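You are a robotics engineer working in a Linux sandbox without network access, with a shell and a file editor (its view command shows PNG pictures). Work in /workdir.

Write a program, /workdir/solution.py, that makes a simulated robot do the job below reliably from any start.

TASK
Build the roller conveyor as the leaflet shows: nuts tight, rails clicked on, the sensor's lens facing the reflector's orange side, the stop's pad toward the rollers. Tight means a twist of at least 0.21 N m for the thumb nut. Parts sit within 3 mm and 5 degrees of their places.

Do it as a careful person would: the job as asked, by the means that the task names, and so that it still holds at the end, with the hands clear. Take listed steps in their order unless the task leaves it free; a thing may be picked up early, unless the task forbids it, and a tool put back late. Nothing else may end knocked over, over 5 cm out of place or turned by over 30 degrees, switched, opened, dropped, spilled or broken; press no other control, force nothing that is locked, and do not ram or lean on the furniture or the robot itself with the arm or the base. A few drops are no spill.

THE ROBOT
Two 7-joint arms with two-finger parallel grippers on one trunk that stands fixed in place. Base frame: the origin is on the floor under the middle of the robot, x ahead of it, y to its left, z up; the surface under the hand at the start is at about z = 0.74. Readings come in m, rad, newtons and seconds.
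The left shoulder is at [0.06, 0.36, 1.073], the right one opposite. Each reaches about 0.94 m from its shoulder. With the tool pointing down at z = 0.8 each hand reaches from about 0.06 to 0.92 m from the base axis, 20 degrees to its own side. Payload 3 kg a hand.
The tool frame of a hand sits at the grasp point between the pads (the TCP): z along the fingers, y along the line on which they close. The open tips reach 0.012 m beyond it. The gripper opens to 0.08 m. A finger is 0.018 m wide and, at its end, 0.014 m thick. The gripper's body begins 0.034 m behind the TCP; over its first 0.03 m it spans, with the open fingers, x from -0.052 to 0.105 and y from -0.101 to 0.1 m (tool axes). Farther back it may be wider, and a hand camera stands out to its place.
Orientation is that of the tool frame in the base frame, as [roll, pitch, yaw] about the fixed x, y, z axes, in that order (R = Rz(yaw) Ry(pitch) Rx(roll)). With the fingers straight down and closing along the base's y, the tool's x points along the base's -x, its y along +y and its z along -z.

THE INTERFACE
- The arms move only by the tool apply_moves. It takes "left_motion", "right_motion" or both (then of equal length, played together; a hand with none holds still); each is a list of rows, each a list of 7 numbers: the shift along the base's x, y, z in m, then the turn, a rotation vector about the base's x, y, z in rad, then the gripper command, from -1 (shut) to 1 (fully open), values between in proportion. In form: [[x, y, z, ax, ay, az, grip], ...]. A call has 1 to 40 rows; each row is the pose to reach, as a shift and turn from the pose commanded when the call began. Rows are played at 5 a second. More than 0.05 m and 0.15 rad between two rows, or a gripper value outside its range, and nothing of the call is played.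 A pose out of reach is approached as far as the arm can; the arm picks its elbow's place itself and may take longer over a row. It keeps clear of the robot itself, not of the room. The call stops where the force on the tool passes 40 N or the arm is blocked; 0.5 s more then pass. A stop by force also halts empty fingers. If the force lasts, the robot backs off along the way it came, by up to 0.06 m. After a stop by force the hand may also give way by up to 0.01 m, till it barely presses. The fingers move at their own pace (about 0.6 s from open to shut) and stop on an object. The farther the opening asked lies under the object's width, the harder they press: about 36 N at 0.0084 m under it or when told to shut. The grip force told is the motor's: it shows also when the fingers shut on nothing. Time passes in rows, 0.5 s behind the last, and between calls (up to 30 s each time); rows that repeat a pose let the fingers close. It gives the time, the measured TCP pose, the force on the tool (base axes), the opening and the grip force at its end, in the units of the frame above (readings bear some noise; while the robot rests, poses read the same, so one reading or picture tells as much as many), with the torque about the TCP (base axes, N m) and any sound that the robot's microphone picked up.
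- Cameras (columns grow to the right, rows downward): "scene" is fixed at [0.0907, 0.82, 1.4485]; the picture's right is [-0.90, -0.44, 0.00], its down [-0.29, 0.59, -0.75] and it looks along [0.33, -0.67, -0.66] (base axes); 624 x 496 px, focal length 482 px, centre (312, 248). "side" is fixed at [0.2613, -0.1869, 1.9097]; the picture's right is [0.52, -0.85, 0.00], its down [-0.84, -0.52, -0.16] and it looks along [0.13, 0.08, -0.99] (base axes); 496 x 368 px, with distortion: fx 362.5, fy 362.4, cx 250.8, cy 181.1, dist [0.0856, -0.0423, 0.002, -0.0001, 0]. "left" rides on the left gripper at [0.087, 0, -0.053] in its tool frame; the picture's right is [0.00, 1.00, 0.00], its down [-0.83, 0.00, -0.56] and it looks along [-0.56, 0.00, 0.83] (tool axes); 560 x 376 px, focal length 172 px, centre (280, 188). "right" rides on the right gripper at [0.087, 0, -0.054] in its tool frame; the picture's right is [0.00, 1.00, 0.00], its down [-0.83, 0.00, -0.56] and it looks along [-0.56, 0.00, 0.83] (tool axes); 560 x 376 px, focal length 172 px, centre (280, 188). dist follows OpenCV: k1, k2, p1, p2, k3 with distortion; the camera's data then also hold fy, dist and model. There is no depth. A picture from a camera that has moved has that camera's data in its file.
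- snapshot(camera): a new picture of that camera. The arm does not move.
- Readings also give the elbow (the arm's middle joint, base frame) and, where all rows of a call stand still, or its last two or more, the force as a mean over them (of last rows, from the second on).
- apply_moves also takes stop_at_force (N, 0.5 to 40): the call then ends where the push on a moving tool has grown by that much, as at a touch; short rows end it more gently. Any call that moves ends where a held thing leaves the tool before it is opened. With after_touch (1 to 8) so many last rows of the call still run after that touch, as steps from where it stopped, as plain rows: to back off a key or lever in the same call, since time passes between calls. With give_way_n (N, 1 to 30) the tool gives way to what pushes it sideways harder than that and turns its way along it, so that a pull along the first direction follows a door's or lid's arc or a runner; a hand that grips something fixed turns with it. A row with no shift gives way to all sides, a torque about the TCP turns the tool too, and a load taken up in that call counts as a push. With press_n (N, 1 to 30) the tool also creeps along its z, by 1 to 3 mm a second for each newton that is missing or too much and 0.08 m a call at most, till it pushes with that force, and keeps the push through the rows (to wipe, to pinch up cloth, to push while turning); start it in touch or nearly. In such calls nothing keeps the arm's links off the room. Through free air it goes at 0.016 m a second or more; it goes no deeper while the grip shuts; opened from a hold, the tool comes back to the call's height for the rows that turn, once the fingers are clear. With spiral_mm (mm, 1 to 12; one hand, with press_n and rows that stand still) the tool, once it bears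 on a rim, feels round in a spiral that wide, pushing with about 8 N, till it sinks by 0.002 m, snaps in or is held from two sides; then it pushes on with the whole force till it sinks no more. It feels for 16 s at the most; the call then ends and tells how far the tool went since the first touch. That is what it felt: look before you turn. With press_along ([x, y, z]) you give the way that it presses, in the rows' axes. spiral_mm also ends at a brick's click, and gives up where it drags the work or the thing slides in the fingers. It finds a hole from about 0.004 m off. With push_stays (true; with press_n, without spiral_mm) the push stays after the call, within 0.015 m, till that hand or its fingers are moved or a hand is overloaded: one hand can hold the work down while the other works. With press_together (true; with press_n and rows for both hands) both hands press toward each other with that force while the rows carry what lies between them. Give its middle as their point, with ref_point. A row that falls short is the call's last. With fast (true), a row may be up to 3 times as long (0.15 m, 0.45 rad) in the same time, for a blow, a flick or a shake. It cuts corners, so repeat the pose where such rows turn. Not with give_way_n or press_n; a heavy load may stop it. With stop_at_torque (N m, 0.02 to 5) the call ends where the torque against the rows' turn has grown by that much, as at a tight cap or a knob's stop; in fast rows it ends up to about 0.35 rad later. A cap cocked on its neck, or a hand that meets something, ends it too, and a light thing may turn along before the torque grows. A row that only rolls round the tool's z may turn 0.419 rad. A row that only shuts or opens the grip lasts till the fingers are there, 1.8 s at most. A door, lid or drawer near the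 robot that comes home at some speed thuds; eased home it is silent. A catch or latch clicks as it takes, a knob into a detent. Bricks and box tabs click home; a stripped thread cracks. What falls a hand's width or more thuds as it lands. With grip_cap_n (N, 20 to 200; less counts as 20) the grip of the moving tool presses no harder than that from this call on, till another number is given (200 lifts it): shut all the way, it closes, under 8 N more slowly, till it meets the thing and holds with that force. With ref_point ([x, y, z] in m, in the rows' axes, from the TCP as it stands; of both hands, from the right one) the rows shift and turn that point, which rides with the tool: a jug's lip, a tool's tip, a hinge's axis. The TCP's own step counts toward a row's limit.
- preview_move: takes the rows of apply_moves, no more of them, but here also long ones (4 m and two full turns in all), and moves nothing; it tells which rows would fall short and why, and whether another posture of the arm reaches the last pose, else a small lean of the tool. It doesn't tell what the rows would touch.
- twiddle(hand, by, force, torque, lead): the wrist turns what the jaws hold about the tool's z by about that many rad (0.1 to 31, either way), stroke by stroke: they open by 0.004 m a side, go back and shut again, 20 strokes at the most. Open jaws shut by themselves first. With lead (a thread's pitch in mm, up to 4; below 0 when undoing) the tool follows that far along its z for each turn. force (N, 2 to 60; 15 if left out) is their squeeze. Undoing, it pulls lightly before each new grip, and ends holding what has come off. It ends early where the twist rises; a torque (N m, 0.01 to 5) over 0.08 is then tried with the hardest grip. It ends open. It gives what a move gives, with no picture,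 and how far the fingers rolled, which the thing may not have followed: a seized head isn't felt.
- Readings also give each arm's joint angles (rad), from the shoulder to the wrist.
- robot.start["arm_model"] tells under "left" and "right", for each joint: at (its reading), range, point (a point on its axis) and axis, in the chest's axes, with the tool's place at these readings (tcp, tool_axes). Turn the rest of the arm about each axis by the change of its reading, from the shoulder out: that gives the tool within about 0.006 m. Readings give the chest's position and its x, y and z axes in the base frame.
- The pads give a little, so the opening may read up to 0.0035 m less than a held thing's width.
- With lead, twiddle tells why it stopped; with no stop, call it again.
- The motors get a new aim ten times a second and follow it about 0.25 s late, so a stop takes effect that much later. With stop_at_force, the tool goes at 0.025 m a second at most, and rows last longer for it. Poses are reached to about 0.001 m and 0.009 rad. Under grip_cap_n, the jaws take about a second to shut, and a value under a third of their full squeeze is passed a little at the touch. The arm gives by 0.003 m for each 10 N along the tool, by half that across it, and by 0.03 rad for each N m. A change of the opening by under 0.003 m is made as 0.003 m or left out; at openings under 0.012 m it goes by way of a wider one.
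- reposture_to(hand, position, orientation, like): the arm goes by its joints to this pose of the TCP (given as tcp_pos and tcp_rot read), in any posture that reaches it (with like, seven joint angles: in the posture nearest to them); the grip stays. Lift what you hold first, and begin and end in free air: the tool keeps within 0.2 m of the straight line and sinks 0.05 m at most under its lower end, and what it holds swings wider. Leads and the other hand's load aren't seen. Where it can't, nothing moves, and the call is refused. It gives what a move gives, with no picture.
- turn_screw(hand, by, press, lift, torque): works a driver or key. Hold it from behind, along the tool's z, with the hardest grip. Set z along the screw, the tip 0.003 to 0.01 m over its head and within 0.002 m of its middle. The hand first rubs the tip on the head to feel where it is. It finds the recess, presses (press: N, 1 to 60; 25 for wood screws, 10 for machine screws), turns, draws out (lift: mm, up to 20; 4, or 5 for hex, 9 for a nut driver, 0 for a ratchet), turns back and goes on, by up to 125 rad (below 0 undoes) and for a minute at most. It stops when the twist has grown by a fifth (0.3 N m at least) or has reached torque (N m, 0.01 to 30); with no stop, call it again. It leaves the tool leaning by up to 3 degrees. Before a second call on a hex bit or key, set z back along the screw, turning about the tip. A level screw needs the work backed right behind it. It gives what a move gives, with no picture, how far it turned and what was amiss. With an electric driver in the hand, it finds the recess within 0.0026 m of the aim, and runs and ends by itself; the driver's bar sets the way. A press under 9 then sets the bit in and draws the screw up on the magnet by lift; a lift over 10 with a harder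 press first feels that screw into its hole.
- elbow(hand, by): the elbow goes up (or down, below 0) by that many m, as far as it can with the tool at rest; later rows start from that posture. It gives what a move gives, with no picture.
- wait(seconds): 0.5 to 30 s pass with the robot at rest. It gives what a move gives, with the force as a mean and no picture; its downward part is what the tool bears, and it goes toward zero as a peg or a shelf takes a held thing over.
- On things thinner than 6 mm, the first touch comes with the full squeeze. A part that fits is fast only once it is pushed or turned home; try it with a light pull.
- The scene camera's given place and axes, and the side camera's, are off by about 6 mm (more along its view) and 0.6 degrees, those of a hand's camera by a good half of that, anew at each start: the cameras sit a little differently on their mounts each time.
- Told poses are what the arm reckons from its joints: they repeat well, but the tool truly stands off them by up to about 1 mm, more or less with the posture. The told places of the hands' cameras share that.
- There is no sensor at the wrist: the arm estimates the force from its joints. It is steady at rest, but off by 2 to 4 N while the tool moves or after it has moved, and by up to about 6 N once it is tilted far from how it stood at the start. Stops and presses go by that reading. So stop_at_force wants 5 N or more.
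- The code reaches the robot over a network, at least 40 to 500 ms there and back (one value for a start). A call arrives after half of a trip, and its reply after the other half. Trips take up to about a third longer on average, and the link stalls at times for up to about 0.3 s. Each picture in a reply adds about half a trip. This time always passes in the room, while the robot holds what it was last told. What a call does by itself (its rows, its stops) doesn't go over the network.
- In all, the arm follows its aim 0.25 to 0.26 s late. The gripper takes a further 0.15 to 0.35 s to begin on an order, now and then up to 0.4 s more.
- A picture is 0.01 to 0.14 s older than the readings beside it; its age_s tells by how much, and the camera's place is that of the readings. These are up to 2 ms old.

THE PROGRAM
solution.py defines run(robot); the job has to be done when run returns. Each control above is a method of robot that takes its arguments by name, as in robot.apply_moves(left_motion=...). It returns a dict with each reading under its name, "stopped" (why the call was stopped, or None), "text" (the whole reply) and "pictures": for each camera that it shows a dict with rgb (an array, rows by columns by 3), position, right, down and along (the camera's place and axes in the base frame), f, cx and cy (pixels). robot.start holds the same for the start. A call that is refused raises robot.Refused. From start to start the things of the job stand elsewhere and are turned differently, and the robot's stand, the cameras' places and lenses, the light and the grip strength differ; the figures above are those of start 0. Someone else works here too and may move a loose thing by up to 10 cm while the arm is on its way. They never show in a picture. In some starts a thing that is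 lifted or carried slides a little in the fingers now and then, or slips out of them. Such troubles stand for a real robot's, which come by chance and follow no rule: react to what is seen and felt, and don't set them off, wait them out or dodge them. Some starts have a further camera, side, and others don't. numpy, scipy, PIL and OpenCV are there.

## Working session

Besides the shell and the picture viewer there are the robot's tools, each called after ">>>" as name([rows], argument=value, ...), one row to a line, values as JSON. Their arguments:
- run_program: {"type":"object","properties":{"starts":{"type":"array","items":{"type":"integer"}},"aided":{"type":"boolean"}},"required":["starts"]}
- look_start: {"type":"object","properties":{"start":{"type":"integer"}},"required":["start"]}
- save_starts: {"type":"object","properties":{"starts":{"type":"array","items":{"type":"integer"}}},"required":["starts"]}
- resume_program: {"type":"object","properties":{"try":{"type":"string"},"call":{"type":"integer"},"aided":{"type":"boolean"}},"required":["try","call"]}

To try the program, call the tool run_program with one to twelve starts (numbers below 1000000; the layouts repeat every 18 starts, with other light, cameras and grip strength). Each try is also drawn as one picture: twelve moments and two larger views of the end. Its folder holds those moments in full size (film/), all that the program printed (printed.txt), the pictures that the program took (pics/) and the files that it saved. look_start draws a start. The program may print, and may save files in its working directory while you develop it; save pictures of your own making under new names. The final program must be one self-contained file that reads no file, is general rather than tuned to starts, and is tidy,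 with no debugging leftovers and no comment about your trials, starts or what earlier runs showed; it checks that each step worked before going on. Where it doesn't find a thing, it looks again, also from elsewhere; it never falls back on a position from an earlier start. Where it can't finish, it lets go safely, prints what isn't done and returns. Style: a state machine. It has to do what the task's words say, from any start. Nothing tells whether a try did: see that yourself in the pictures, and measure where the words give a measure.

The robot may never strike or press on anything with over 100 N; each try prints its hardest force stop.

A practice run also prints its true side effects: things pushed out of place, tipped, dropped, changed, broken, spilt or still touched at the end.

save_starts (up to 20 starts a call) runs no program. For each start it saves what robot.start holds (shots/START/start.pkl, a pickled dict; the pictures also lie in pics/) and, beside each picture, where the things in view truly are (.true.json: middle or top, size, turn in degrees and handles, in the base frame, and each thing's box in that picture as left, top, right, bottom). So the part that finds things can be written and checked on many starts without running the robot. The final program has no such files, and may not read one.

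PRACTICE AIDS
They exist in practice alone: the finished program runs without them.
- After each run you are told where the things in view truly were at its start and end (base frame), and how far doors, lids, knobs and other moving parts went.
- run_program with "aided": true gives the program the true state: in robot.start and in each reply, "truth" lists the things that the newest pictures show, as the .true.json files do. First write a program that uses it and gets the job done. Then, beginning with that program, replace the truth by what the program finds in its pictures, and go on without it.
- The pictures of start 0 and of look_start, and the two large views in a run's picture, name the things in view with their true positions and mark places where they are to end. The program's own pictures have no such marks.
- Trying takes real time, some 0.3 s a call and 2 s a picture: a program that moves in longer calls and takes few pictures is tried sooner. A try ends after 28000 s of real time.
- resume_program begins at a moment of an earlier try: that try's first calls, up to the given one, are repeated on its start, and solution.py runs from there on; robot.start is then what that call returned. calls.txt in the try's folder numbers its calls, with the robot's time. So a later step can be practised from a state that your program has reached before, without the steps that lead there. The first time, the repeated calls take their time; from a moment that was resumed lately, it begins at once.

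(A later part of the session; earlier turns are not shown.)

View /workdir/v/s0.png

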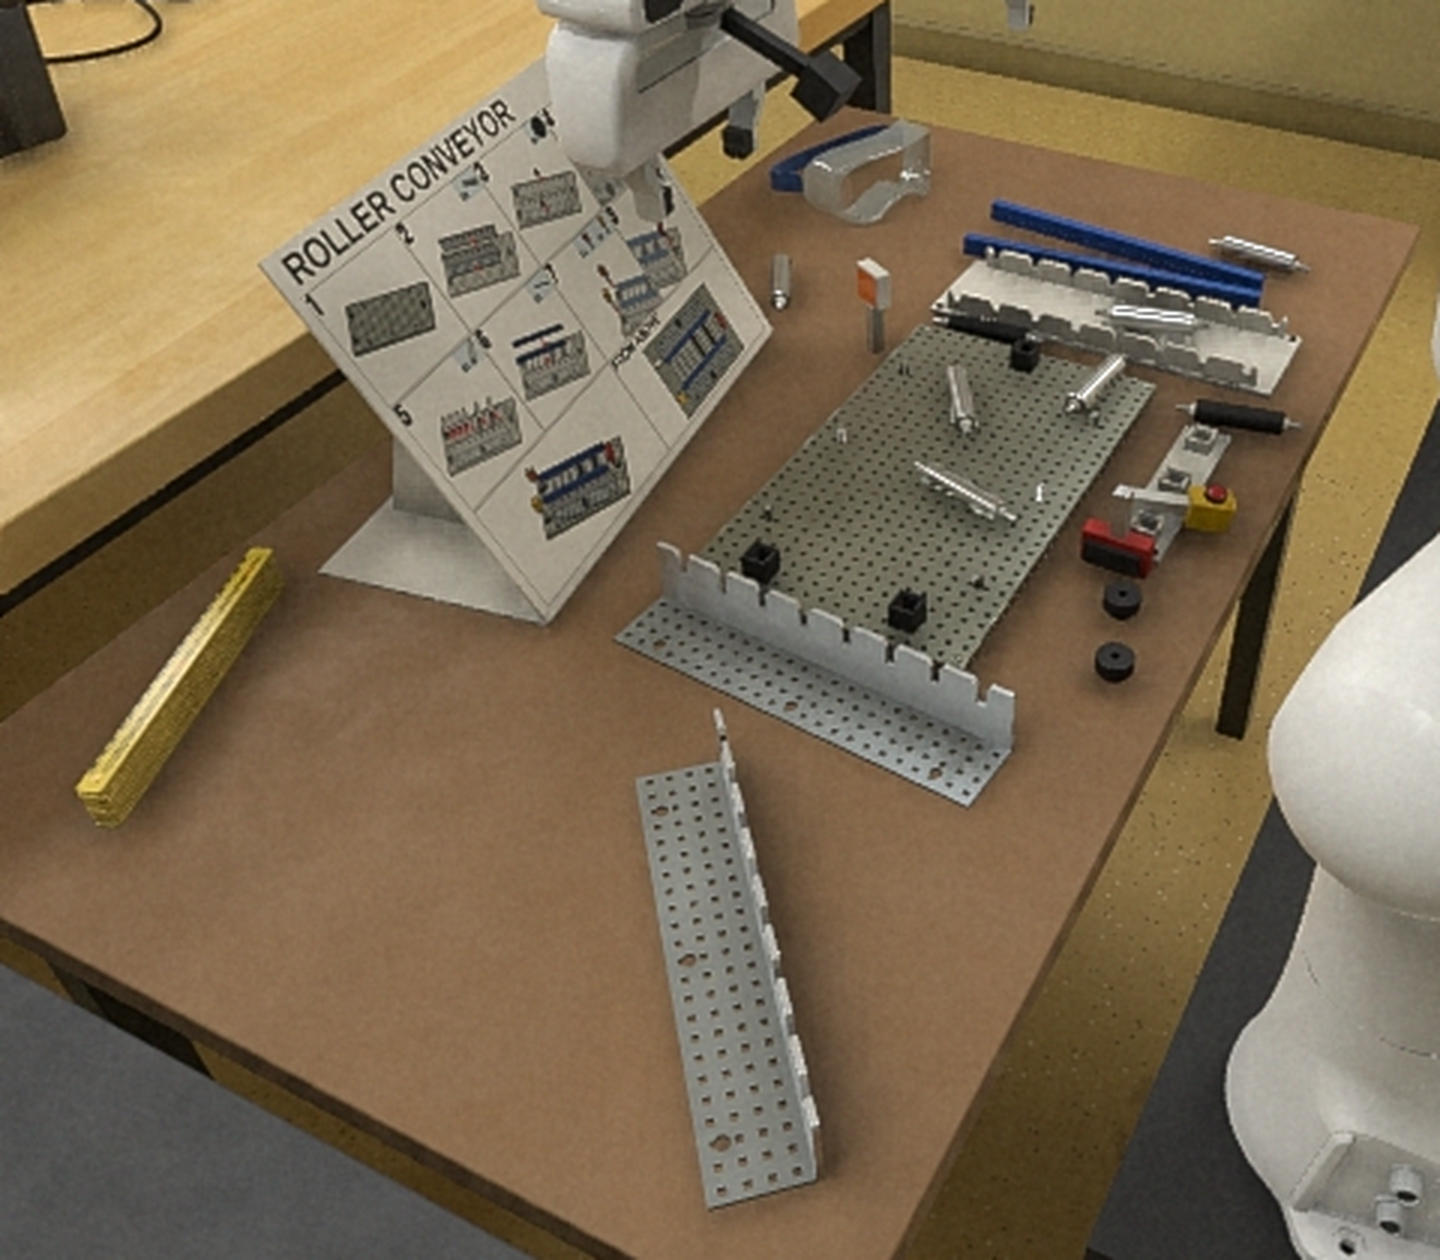

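View /workdir/v/m1.png

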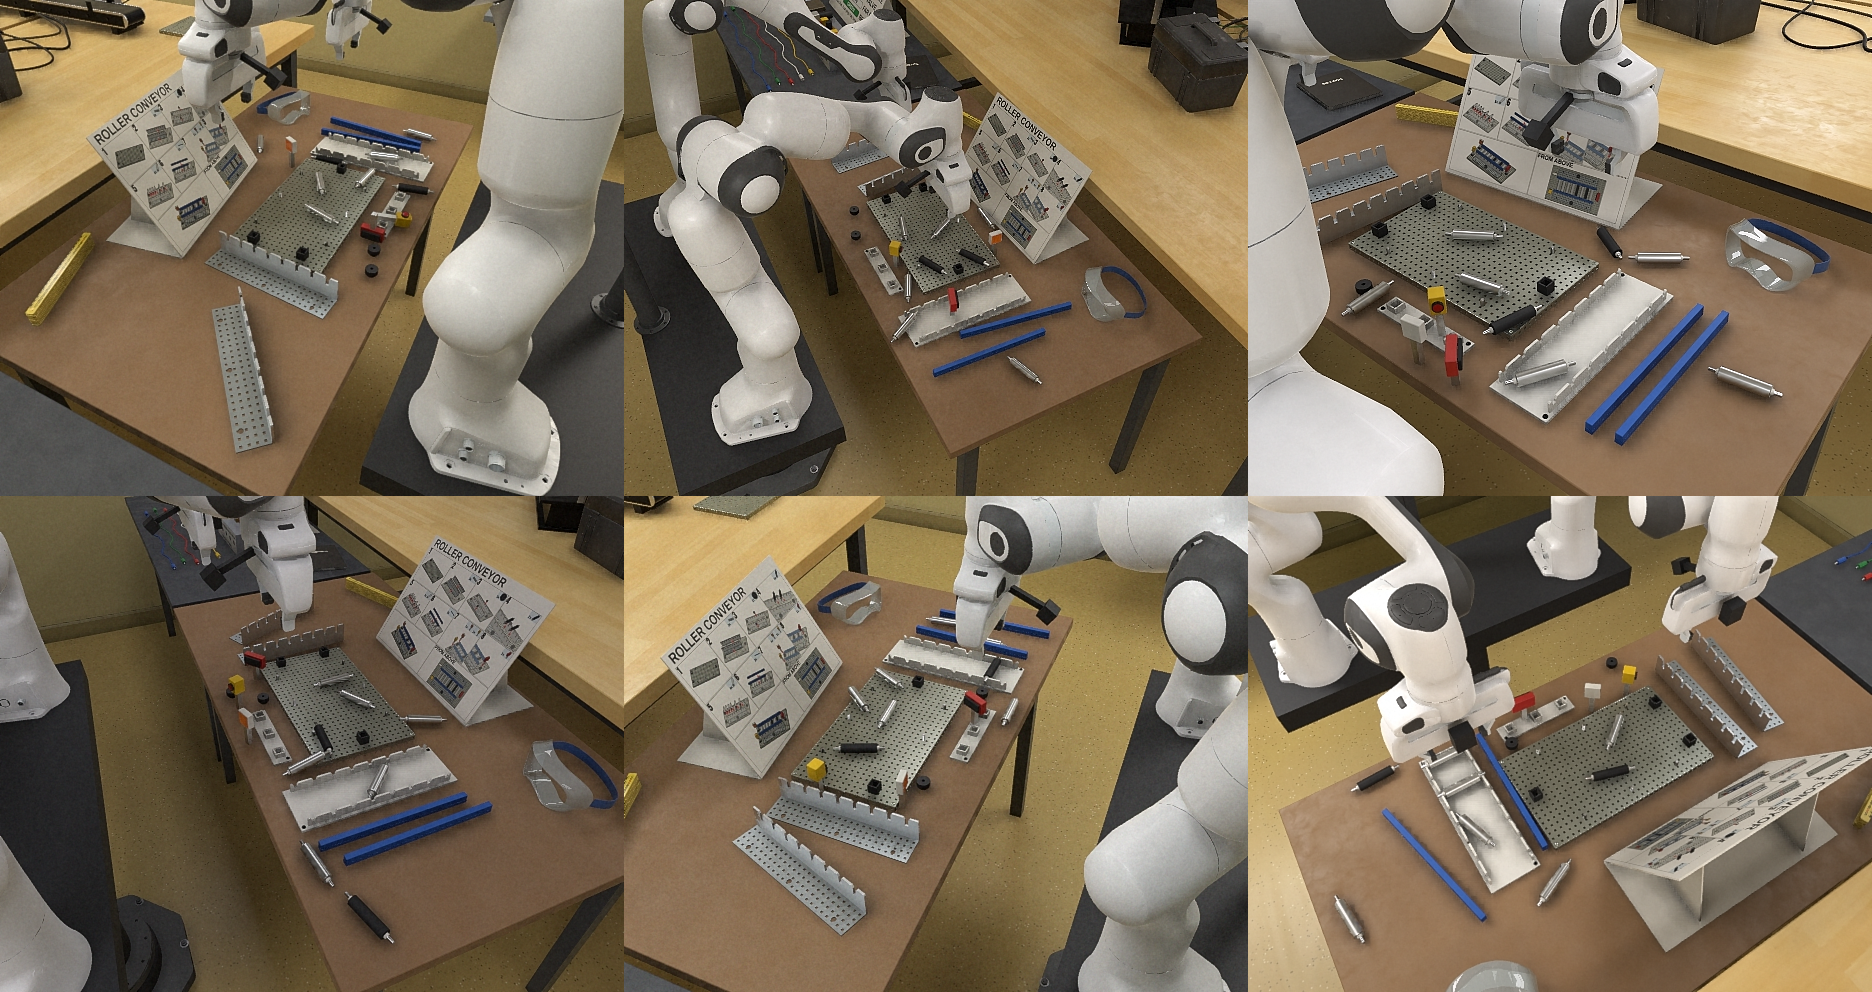

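View /workdir/v/m2.png

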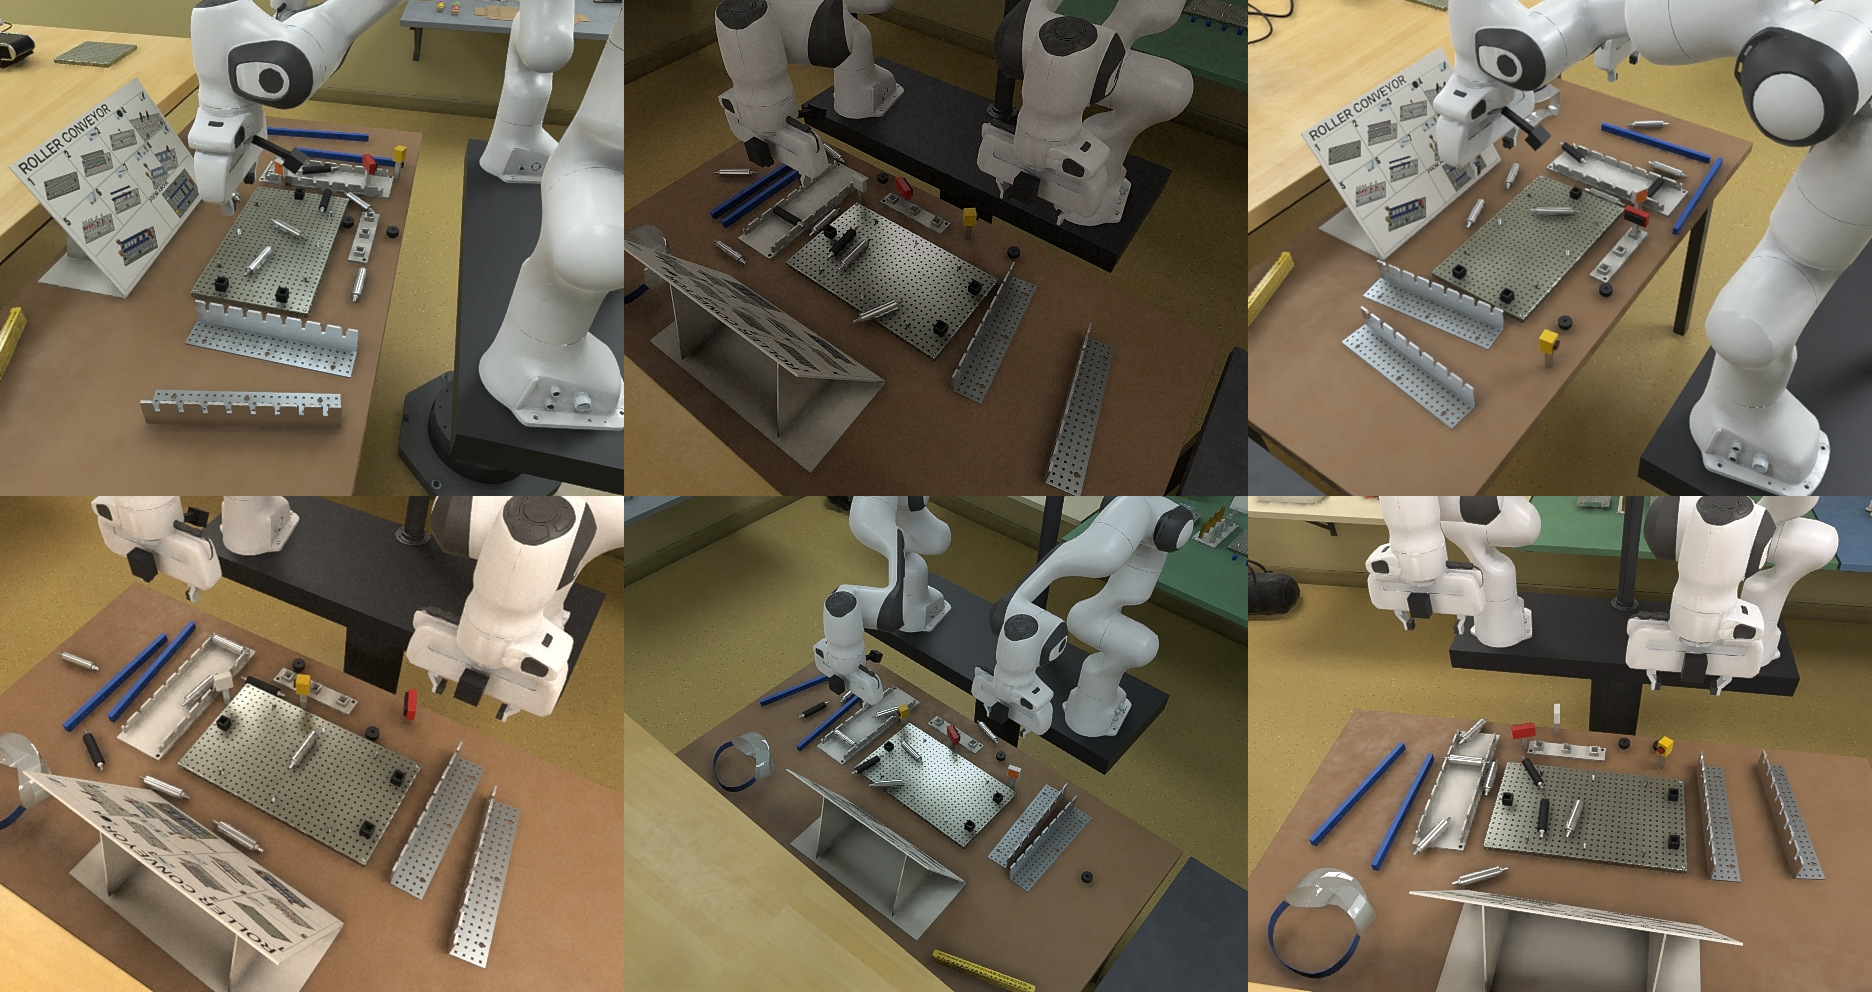

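View /workdir/v/m3.png

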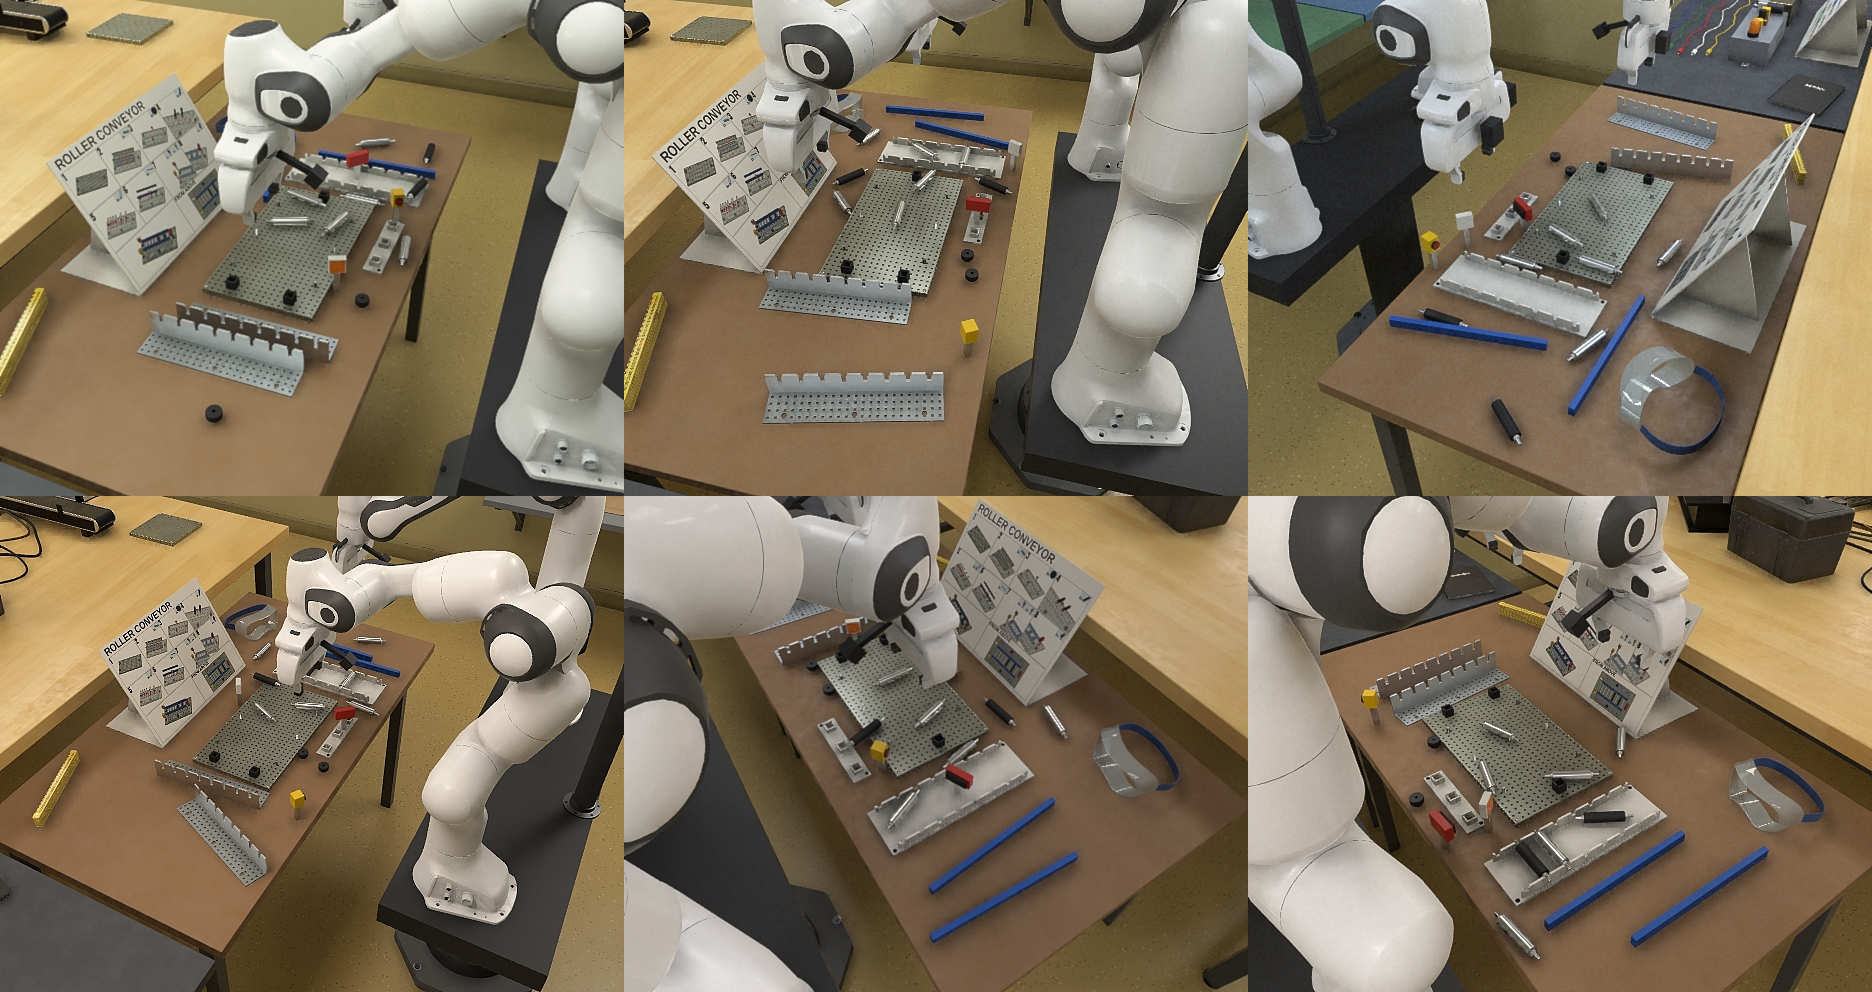

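```bash
cd /workdir && cat > dev/truths.py <<'E'
import json,glob,sys
def truth(s):
    out=[]
    for f in sorted(glob.glob(f'/workdir/shots/{s}/pics/*.true.json')):
        for t in json.load(open(f))['things']:
            t=dict(t);t.pop('box',None)
            if t not in out: out.append(t)
    return sorted(out,key=lambda t:t['name'])
if __name__=='__main__':
    for s in sys.argv[1:]:
        print('==',s)
        for t in truth(s):
            ex={k:v for k,v in t.items() if k not in('name','centre','size','yaw','tilt','foot_top_z')}
            print(t['name'][:7],*t['centre'],int(t['yaw']),t['tilt'],ex if ex else '',end=' | ')
        print()
E
python3 dev/truths.py $(seq 0 19)
```

```text
== 0
end sto 0.335 0.005 0.775 -92 180  | guide r 0.497 -0.399 0.749 3 0  | light s 0.311 -0.063 0.763 -66 99  | reflect 0.64 -0.185 0.782 151 0  | rubber  0.307 -0.215 0.75 100 26  | rubber  0.555 -0.246 0.75 96 26  | side fr 0.475 0.225 0.766 175 0  | side fr 0.413 0.431 0.766 132 0  | steel r 0.428 -0.189 0.763 -6 4  | steel r 0.425 -0.323 0.756 -77 4  | steel r 0.463 -0.002 0.763 73 4  | steel r 0.375 -0.498 0.75 -97 94  | steel r 0.522 -0.117 0.763 32 4  | steel r 0.773 -0.24 0.75 -150 116  | thumb n 0.294 0.114 0.749 -12 0  | thumb n 0.312 0.051 0.749 -107 0  | 
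== 1
end sto 0.524 -0.32 0.781 161 0  | guide r 0.656 -0.41 0.749 -8 0  | light s 0.467 -0.1 0.782 -135 0  | reflect 0.723 -0.179 0.782 -3 0  | rubber  0.542 -0.156 0.763 25 4  | rubber  0.655 -0.179 0.763 -150 4  | side fr 0.64 0.246 0.766 -172 0  | side fr 0.608 0.379 0.766 4 0  | steel r 0.394 -0.309 0.756 -63 9  | steel r 0.534 0.007 0.763 -17 4  | steel r 0.594 -0.547 0.75 -162 94  | steel r 0.629 -0.041 0.763 121 4  | steel r 0.77 -0.049 0.75 -1 104  | steel r 0.458 -0.19 0.75 -25 71  | thumb n 0.406 0.05 0.749 -82 0  | thumb n 0.44 0.149 0.749 -97 0  | 
== 2
end sto 0.377 -0.172 0.775 134 0  | guide r 0.569 -0.371 0.749 0 0  | light s 0.427 -0.088 0.788 140 0  | reflect 0.371 -0.098 0.782 100 0  | rubber  0.507 -0.163 0.763 -106 4  | rubber  0.778 -0.153 0.75 -32 116  | side fr 0.588 0.278 0.766 172 0  | side fr 0.582 0.418 0.766 -17 0  | steel r 0.452 -0.263 0.756 60 4  | steel r 0.412 0.068 0.75 91 176  | steel r 0.619 -0.496 0.75 -171 116  | steel r 0.54 -0.065 0.763 -169 4  | steel r 0.793 -0.249 0.75 36 24  | steel r 0.633 0.043 0.763 -148 4  | thumb n 0.37 0.295 0.749 -32 0  | thumb n 0.424 0.094 0.749 49 0  | 
== 3
end sto 0.566 0.224 0.775 38 0  | guide r 0.66 -0.315 0.749 0 0  | light s 0.493 0.124 0.782 109 0  | reflect 0.48 0.001 0.782 -71 0  | rubber  0.622 -0.072 0.763 -6 161  | rubber  0.528 -0.464 0.75 -164 26  | side fr 0.702 0.332 0.766 -176 0  | side fr 0.702 0.483 0.766 -154 0  | steel r 0.563 -0.122 0.758 92 13  | steel r 0.746 0.026 0.763 -149 4  | steel r 0.675 -0.218 0.756 133 26  | steel r 0.493 -0.343 0.75 -172 116  | steel r 0.73 0.115 0.763 92 4  | steel r 0.858 -0.088 0.752 -110 6  | thumb n 0.554 0.126 0.749 -179 0  | thumb n 0.492 0.178 0.749 30 0  | 
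== 4
end sto 0.487 -0.13 0.781 -117 0  | guide r 0.604 -0.423 0.749 -1 0  | light s 0.689 0.181 0.782 171 0  | reflect 0.527 0.15 0.782 -81 0  | rubber  0.51 -0.318 0.76 0 0  | rubber  0.669 0.054 0.763 113 4  | side fr 0.61 0.243 0.766 -180 0  | side fr 0.627 0.371 0.766 161 0  | steel r 0.425 -0.196 0.75 -179 94  | steel r 0.719 -0.19 0.763 -115 4  | steel r 0.666 -0.071 0.763 -175 4  | steel r 0.566 -0.441 0.75 -90 116  | steel r 0.698 -0.487 0.75 -85 49  | steel r 0.748 -0.093 0.763 52 4  | thumb n 0.512 0.086 0.749 109 0  | thumb n 0.504 -0.232 0.749 164 0  | 
== 5
end sto 0.458 -0.023 0.781 -5 0  | guide r 0.665 -0.338 0.749 14 0  | light s 0.524 0.215 0.782 -44 0  | reflect 0.518 0.12 0.782 -128 0  | rubber  0.688 0.053 0.763 163 4  | rubber  0.436 -0.36 0.75 4 26  | side fr 0.645 0.342 0.766 179 0  | side fr 0.628 0.453 0.766 172 0  | steel r 0.47 -0.218 0.76 0 0  | steel r 0.55 -0.218 0.76 0 0  | steel r 0.684 -0.504 0.75 98 94  | steel r 0.605 0.122 0.763 -142 4  | steel r 0.651 -0.239 0.756 108 139  | steel r 0.819 -0.161 0.75 24 116  | thumb n 0.511 -0.081 0.749 101 0  | thumb n 0.434 0.234 0.749 -98 0  | 
== 6
end sto 0.402 -0.17 0.781 27 0  | guide r 0.476 -0.283 0.749 0 0  | light s 0.336 -0.228 0.782 160 0  | reflect 0.605 -0.088 0.782 149 0  | rubber  0.485 -0.043 0.763 3 4  | rubber  0.541 -0.187 0.756 -66 4  | side fr 0.48 0.401 0.766 180 0  | side fr 0.479 0.528 0.766 13 0  | steel r 0.359 0.212 0.75 0 94  | steel r 0.409 -0.071 0.75 -130 4  | steel r 0.565 0.206 0.763 169 4  | steel r 0.724 -0.047 0.75 44 49  | steel r 0.536 0.089 0.763 62 4  | steel r 0.65 -0.168 0.76 0 0  | thumb n 0.317 0.029 0.749 -3 0  | thumb n 0.419 0.017 0.749 24 0  | 
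== 7
end sto 0.319 0.018 0.781 -27 0  | guide r 0.469 -0.273 0.749 179 0  | light s 0.314 0.197 0.782 41 0  | reflect 0.372 -0.071 0.782 -94 0  | rubber  0.505 -0.009 0.763 -85 4  | rubber  0.52 -0.168 0.76 0 0  | side fr 0.495 0.381 0.766 -171 0  | side fr 0.538 0.579 0.766 -168 0  | steel r 0.516 0.035 0.763 92 4  | steel r 0.475 -0.094 0.75 -87 49  | steel r 0.28 -0.255 0.75 169 94  | steel r 0.664 -0.196 0.75 -1 176  | steel r 0.482 -0.396 0.75 36 49  | steel r 0.6 0.171 0.763 -116 4  | thumb n 0.28 -0.083 0.749 -78 0  | thumb n 0.302 0.305 0.749 -55 0  | 
== 8
end sto 0.425 0.038 0.781 -90 0  | guide r 0.368 -0.171 0.749 94 0  | light s 0.385 0.422 0.782 97 0  | reflect 0.452 -0.027 0.782 -115 0  | rubber  0.46 -0.118 0.76 0 0  | rubber  0.696 -0.142 0.756 -112 4  | side fr 0.649 0.44 0.766 -174 0  | side fr 0.591 0.576 0.766 174 0  | steel r 0.471 -0.216 0.75 89 94  | steel r 0.545 -0.04 0.75 89 64  | steel r 0.605 0.078 0.763 121 4  | steel r 0.759 0.167 0.75 -162 49  | steel r 0.772 0.009 0.75 -158 49  | steel r 0.604 -0.365 0.75 126 49  | thumb n 0.413 0.33 0.749 -31 0  | thumb n 0.392 0.214 0.749 138 0  | 
== 9
end sto 0.399 0.245 0.775 113 0  | guide r 0.55 -0.27 0.749 5 0  | light s 0.471 0.048 0.782 -159 0  | reflect 0.542 -0.088 0.782 -38 0  | rubber  0.474 -0.046 0.75 2 104  | rubber  0.772 -0.233 0.75 -28 26  | side fr 0.571 0.392 0.766 -180 0  | side fr 0.624 0.498 0.766 -172 0  | steel r 0.42 -0.168 0.76 0 0  | steel r 0.57 0.113 0.763 -91 4  | steel r 0.778 0.105 0.75 178 41  | steel r 0.551 -0.148 0.756 -96 161  | steel r 0.618 -0.421 0.75 -174 116  | steel r 0.767 -0.065 0.75 -173 116  | thumb n 0.467 0.204 0.749 96 0  | thumb n 0.386 -0.013 0.749 119 0  | 
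== 10
end sto 0.416 0.125 0.775 -26 0  | guide r 0.57 -0.21 0.749 4 0  | light s 0.455 -0.036 0.782 -105 0  | reflect 0.421 0.34 0.782 107 0  | rubber  0.638 -0.001 0.763 -99 4  | rubber  0.584 -0.279 0.75 -100 26  | side fr 0.495 0.446 0.766 4 0  | side fr 0.51 0.533 0.766 -180 0  | steel r 0.309 0.168 0.75 -17 94  | steel r 0.447 -0.101 0.756 -115 94  | steel r 0.456 -0.248 0.75 -87 116  | steel r 0.522 0.059 0.763 169 4  | steel r 0.61 -0.118 0.76 0 0  | steel r 0.648 0.09 0.763 48 4  | thumb n 0.531 0.651 0.749 -83 0  | thumb n 0.36 0.254 0.749 13 0  | 
== 11
end sto 0.522 -0.201 0.775 22 0  | guide r 0.74 -0.413 0.749 177 0  | light s 0.546 0.118 0.782 -125 0  | reflect 0.468 -0.13 0.782 -172 0  | rubber  0.618 -0.163 0.763 125 4  | rubber  0.733 -0.12 0.763 95 4  | side fr 0.674 0.234 0.766 -178 0  | side fr 0.649 0.381 0.766 -174 0  | steel r 0.501 -0.328 0.756 65 4  | steel r 0.6 -0.318 0.76 0 0  | steel r 0.634 -0.253 0.75 90 161  | steel r 0.726 -0.057 0.763 80 4  | steel r 0.878 -0.217 0.75 -154 116  | steel r 0.807 -0.332 0.756 65 71  | thumb n 0.487 0.113 0.749 -132 0  | thumb n 0.489 0.032 0.749 -141 0  | 
== 12
end sto 0.565 -0.231 0.781 139 0  | guide r 0.538 -0.303 0.749 -178 0  | light s 0.425 -0.083 0.788 28 0  | reflect 0.473 0.167 0.782 -157 0  | rubber  0.412 -0.222 0.758 -9 11  | rubber  0.428 -0.407 0.75 4 26  | side fr 0.569 0.327 0.766 2 0  | side fr 0.6 0.418 0.766 -178 0  | steel r 0.38 0.004 0.75 -172 94  | steel r 0.54 -0.017 0.763 167 4  | steel r 0.571 -0.405 0.75 121 116  | steel r 0.635 0.013 0.763 113 4  | steel r 0.519 -0.138 0.75 90 49  | steel r 0.634 -0.081 0.763 -103 4  | thumb n 0.551 0.527 0.749 -146 0  | thumb n 0.414 0.188 0.749 -140 0  | 
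== 13
end sto 0.326 -0.029 0.781 91 0  | guide r 0.534 -0.5 0.749 -177 0  | light s 0.284 0.331 0.782 -149 0  | reflect 0.271 -0.268 0.782 -29 0  | rubber  0.309 -0.174 0.75 67 26  | rubber  0.668 -0.128 0.75 142 26  | side fr 0.555 0.276 0.766 -175 0  | side fr 0.445 0.476 0.766 -166 0  | steel r 0.508 -0.279 0.756 -122 4  | steel r 0.4 -0.268 0.76 0 0  | steel r 0.505 0.002 0.763 -175 4  | steel r 0.652 -0.024 0.75 42 94  | steel r 0.478 -0.138 0.763 162 4  | steel r 0.682 -0.322 0.75 159 116  | thumb n 0.327 0.09 0.749 -176 0  | thumb n 0.308 0.146 0.749 22 0  | 
== 14
end sto 0.519 -0.13 0.775 58 0  | guide r 0.829 -0.385 0.749 -92 0  | light s 0.417 -0.32 0.782 -105 0  | reflect 0.438 -0.229 0.782 -137 0  | rubber  0.517 -0.443 0.75 91 19  | rubber  0.735 -0.593 0.75 -126 26  | side fr 0.73 0.251 0.766 -167 0  | side fr 0.647 0.406 0.766 -7 0  | steel r 0.621 -0.134 0.763 -109 4  | steel r 0.568 -0.24 0.75 91 26  | steel r 0.838 -0.082 0.75 170 94  | steel r 0.724 -0.193 0.763 87 4  | steel r 0.646 -0.011 0.763 44 4  | steel r 0.789 -0.388 0.75 -20 49  | thumb n 0.459 0.155 0.749 158 0  | thumb n 0.521 0.112 0.749 36 0  | 
== 15
end sto 0.474 0.016 0.781 132 0  | guide r 0.579 -0.278 0.749 1 0  | light s 0.429 0.358 0.782 147 0  | reflect 0.782 0.056 0.782 122 0  | rubber  0.763 -0.056 0.763 85 4  | rubber  0.67 -0.168 0.76 0 0  | side fr 0.673 0.36 0.766 4 0  | side fr 0.558 0.502 0.766 157 0  | steel r 0.461 -0.083 0.75 85 94  | steel r 0.55 -0.168 0.76 0 0  | steel r 0.855 -0.193 0.75 179 116  | steel r 0.688 0.075 0.763 -115 4  | steel r 0.59 -0.008 0.763 -69 4  | steel r 0.584 -0.406 0.75 112 49  | thumb n 0.52 0.164 0.749 114 0  | thumb n 0.45 0.184 0.749 -146 0  | 
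== 16
end sto 0.518 -0.171 0.781 24 0  | guide r 0.474 -0.39 0.749 177 0  | light s 0.421 -0.042 0.782 -145 0  | reflect 0.547 0.329 0.782 -22 0  | rubber  0.433 0.052 0.762 104 5  | rubber  0.716 -0.045 0.75 -175 109  | side fr 0.51 0.393 0.766 -180 0  | side fr 0.483 0.535 0.766 -4 0  | steel r 0.576 0.024 0.763 109 4  | steel r 0.803 -0.133 0.75 -13 94  | steel r 0.406 -0.151 0.756 -66 116  | steel r 0.561 0.167 0.763 -90 4  | steel r 0.577 -0.096 0.75 -77 4  | steel r 0.67 0.109 0.761 94 19  | thumb n 0.421 0.315 0.749 -136 0  | thumb n 0.421 0.219 0.749 -160 0  | 
== 17
end sto 0.265 -0.09 0.775 -176 0  | guide r 0.462 -0.325 0.749 1 0  | light s 0.299 0.324 0.782 55 0  | reflect 0.342 -0.103 0.782 42 0  | rubber  0.36 -0.218 0.76 0 0  | rubber  0.523 -0.21 0.756 -123 116  | side fr 0.493 0.317 0.766 6 0  | side fr 0.488 0.449 0.766 -175 0  | steel r 0.266 -0.316 0.75 6 94  | steel r 0.4 -0.218 0.76 0 0  | steel r 0.693 -0.057 0.75 -43 139  | steel r 0.537 -0.091 0.763 57 4  | steel r 0.402 0.002 0.763 164 4  | steel r 0.494 0.11 0.763 19 4  | thumb n 0.267 0.036 0.749 137 0  | thumb n 0.371 0.174 0.749 -2 0  | 
== 18
end sto 0.335 0.005 0.775 -92 180  | guide r 0.497 -0.399 0.749 3 0  | light s 0.311 -0.063 0.763 -66 99  | reflect 0.64 -0.185 0.782 151 0  | rubber  0.307 -0.215 0.75 100 26  | rubber  0.555 -0.246 0.75 96 26  | side fr 0.475 0.225 0.766 175 0  | side fr 0.413 0.431 0.766 132 0  | steel r 0.428 -0.189 0.763 -6 4  | steel r 0.425 -0.323 0.756 -77 4  | steel r 0.463 -0.002 0.763 73 4  | steel r 0.375 -0.498 0.75 -97 94  | steel r 0.522 -0.117 0.763 32 4  | steel r 0.773 -0.24 0.75 -150 116  | thumb n 0.294 0.114 0.749 -12 0  | thumb n 0.312 0.051 0.749 -107 0  | 
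== 19
end sto 0.524 -0.319 0.781 161 0  | guide r 0.656 -0.41 0.749 -8 0  | light s 0.467 -0.1 0.782 -135 0  | reflect 0.723 -0.179 0.782 -3 0  | rubber  0.543 -0.156 0.763 25 4  | rubber  0.655 -0.179 0.763 -150 4  | side fr 0.64 0.246 0.766 -172 0  | side fr 0.608 0.38 0.766 4 0  | steel r 0.394 -0.309 0.756 -63 9  | steel r 0.534 0.007 0.763 -17 4  | steel r 0.595 -0.547 0.75 -162 94  | steel r 0.629 -0.041 0.763 121 4  | steel r 0.77 -0.049 0.75 -1 104  | steel r 0.458 -0.19 0.75 -25 71  | thumb n 0.406 0.05 0.749 -82 0  | thumb n 0.44 0.149 0.749 -97 0  | 
```

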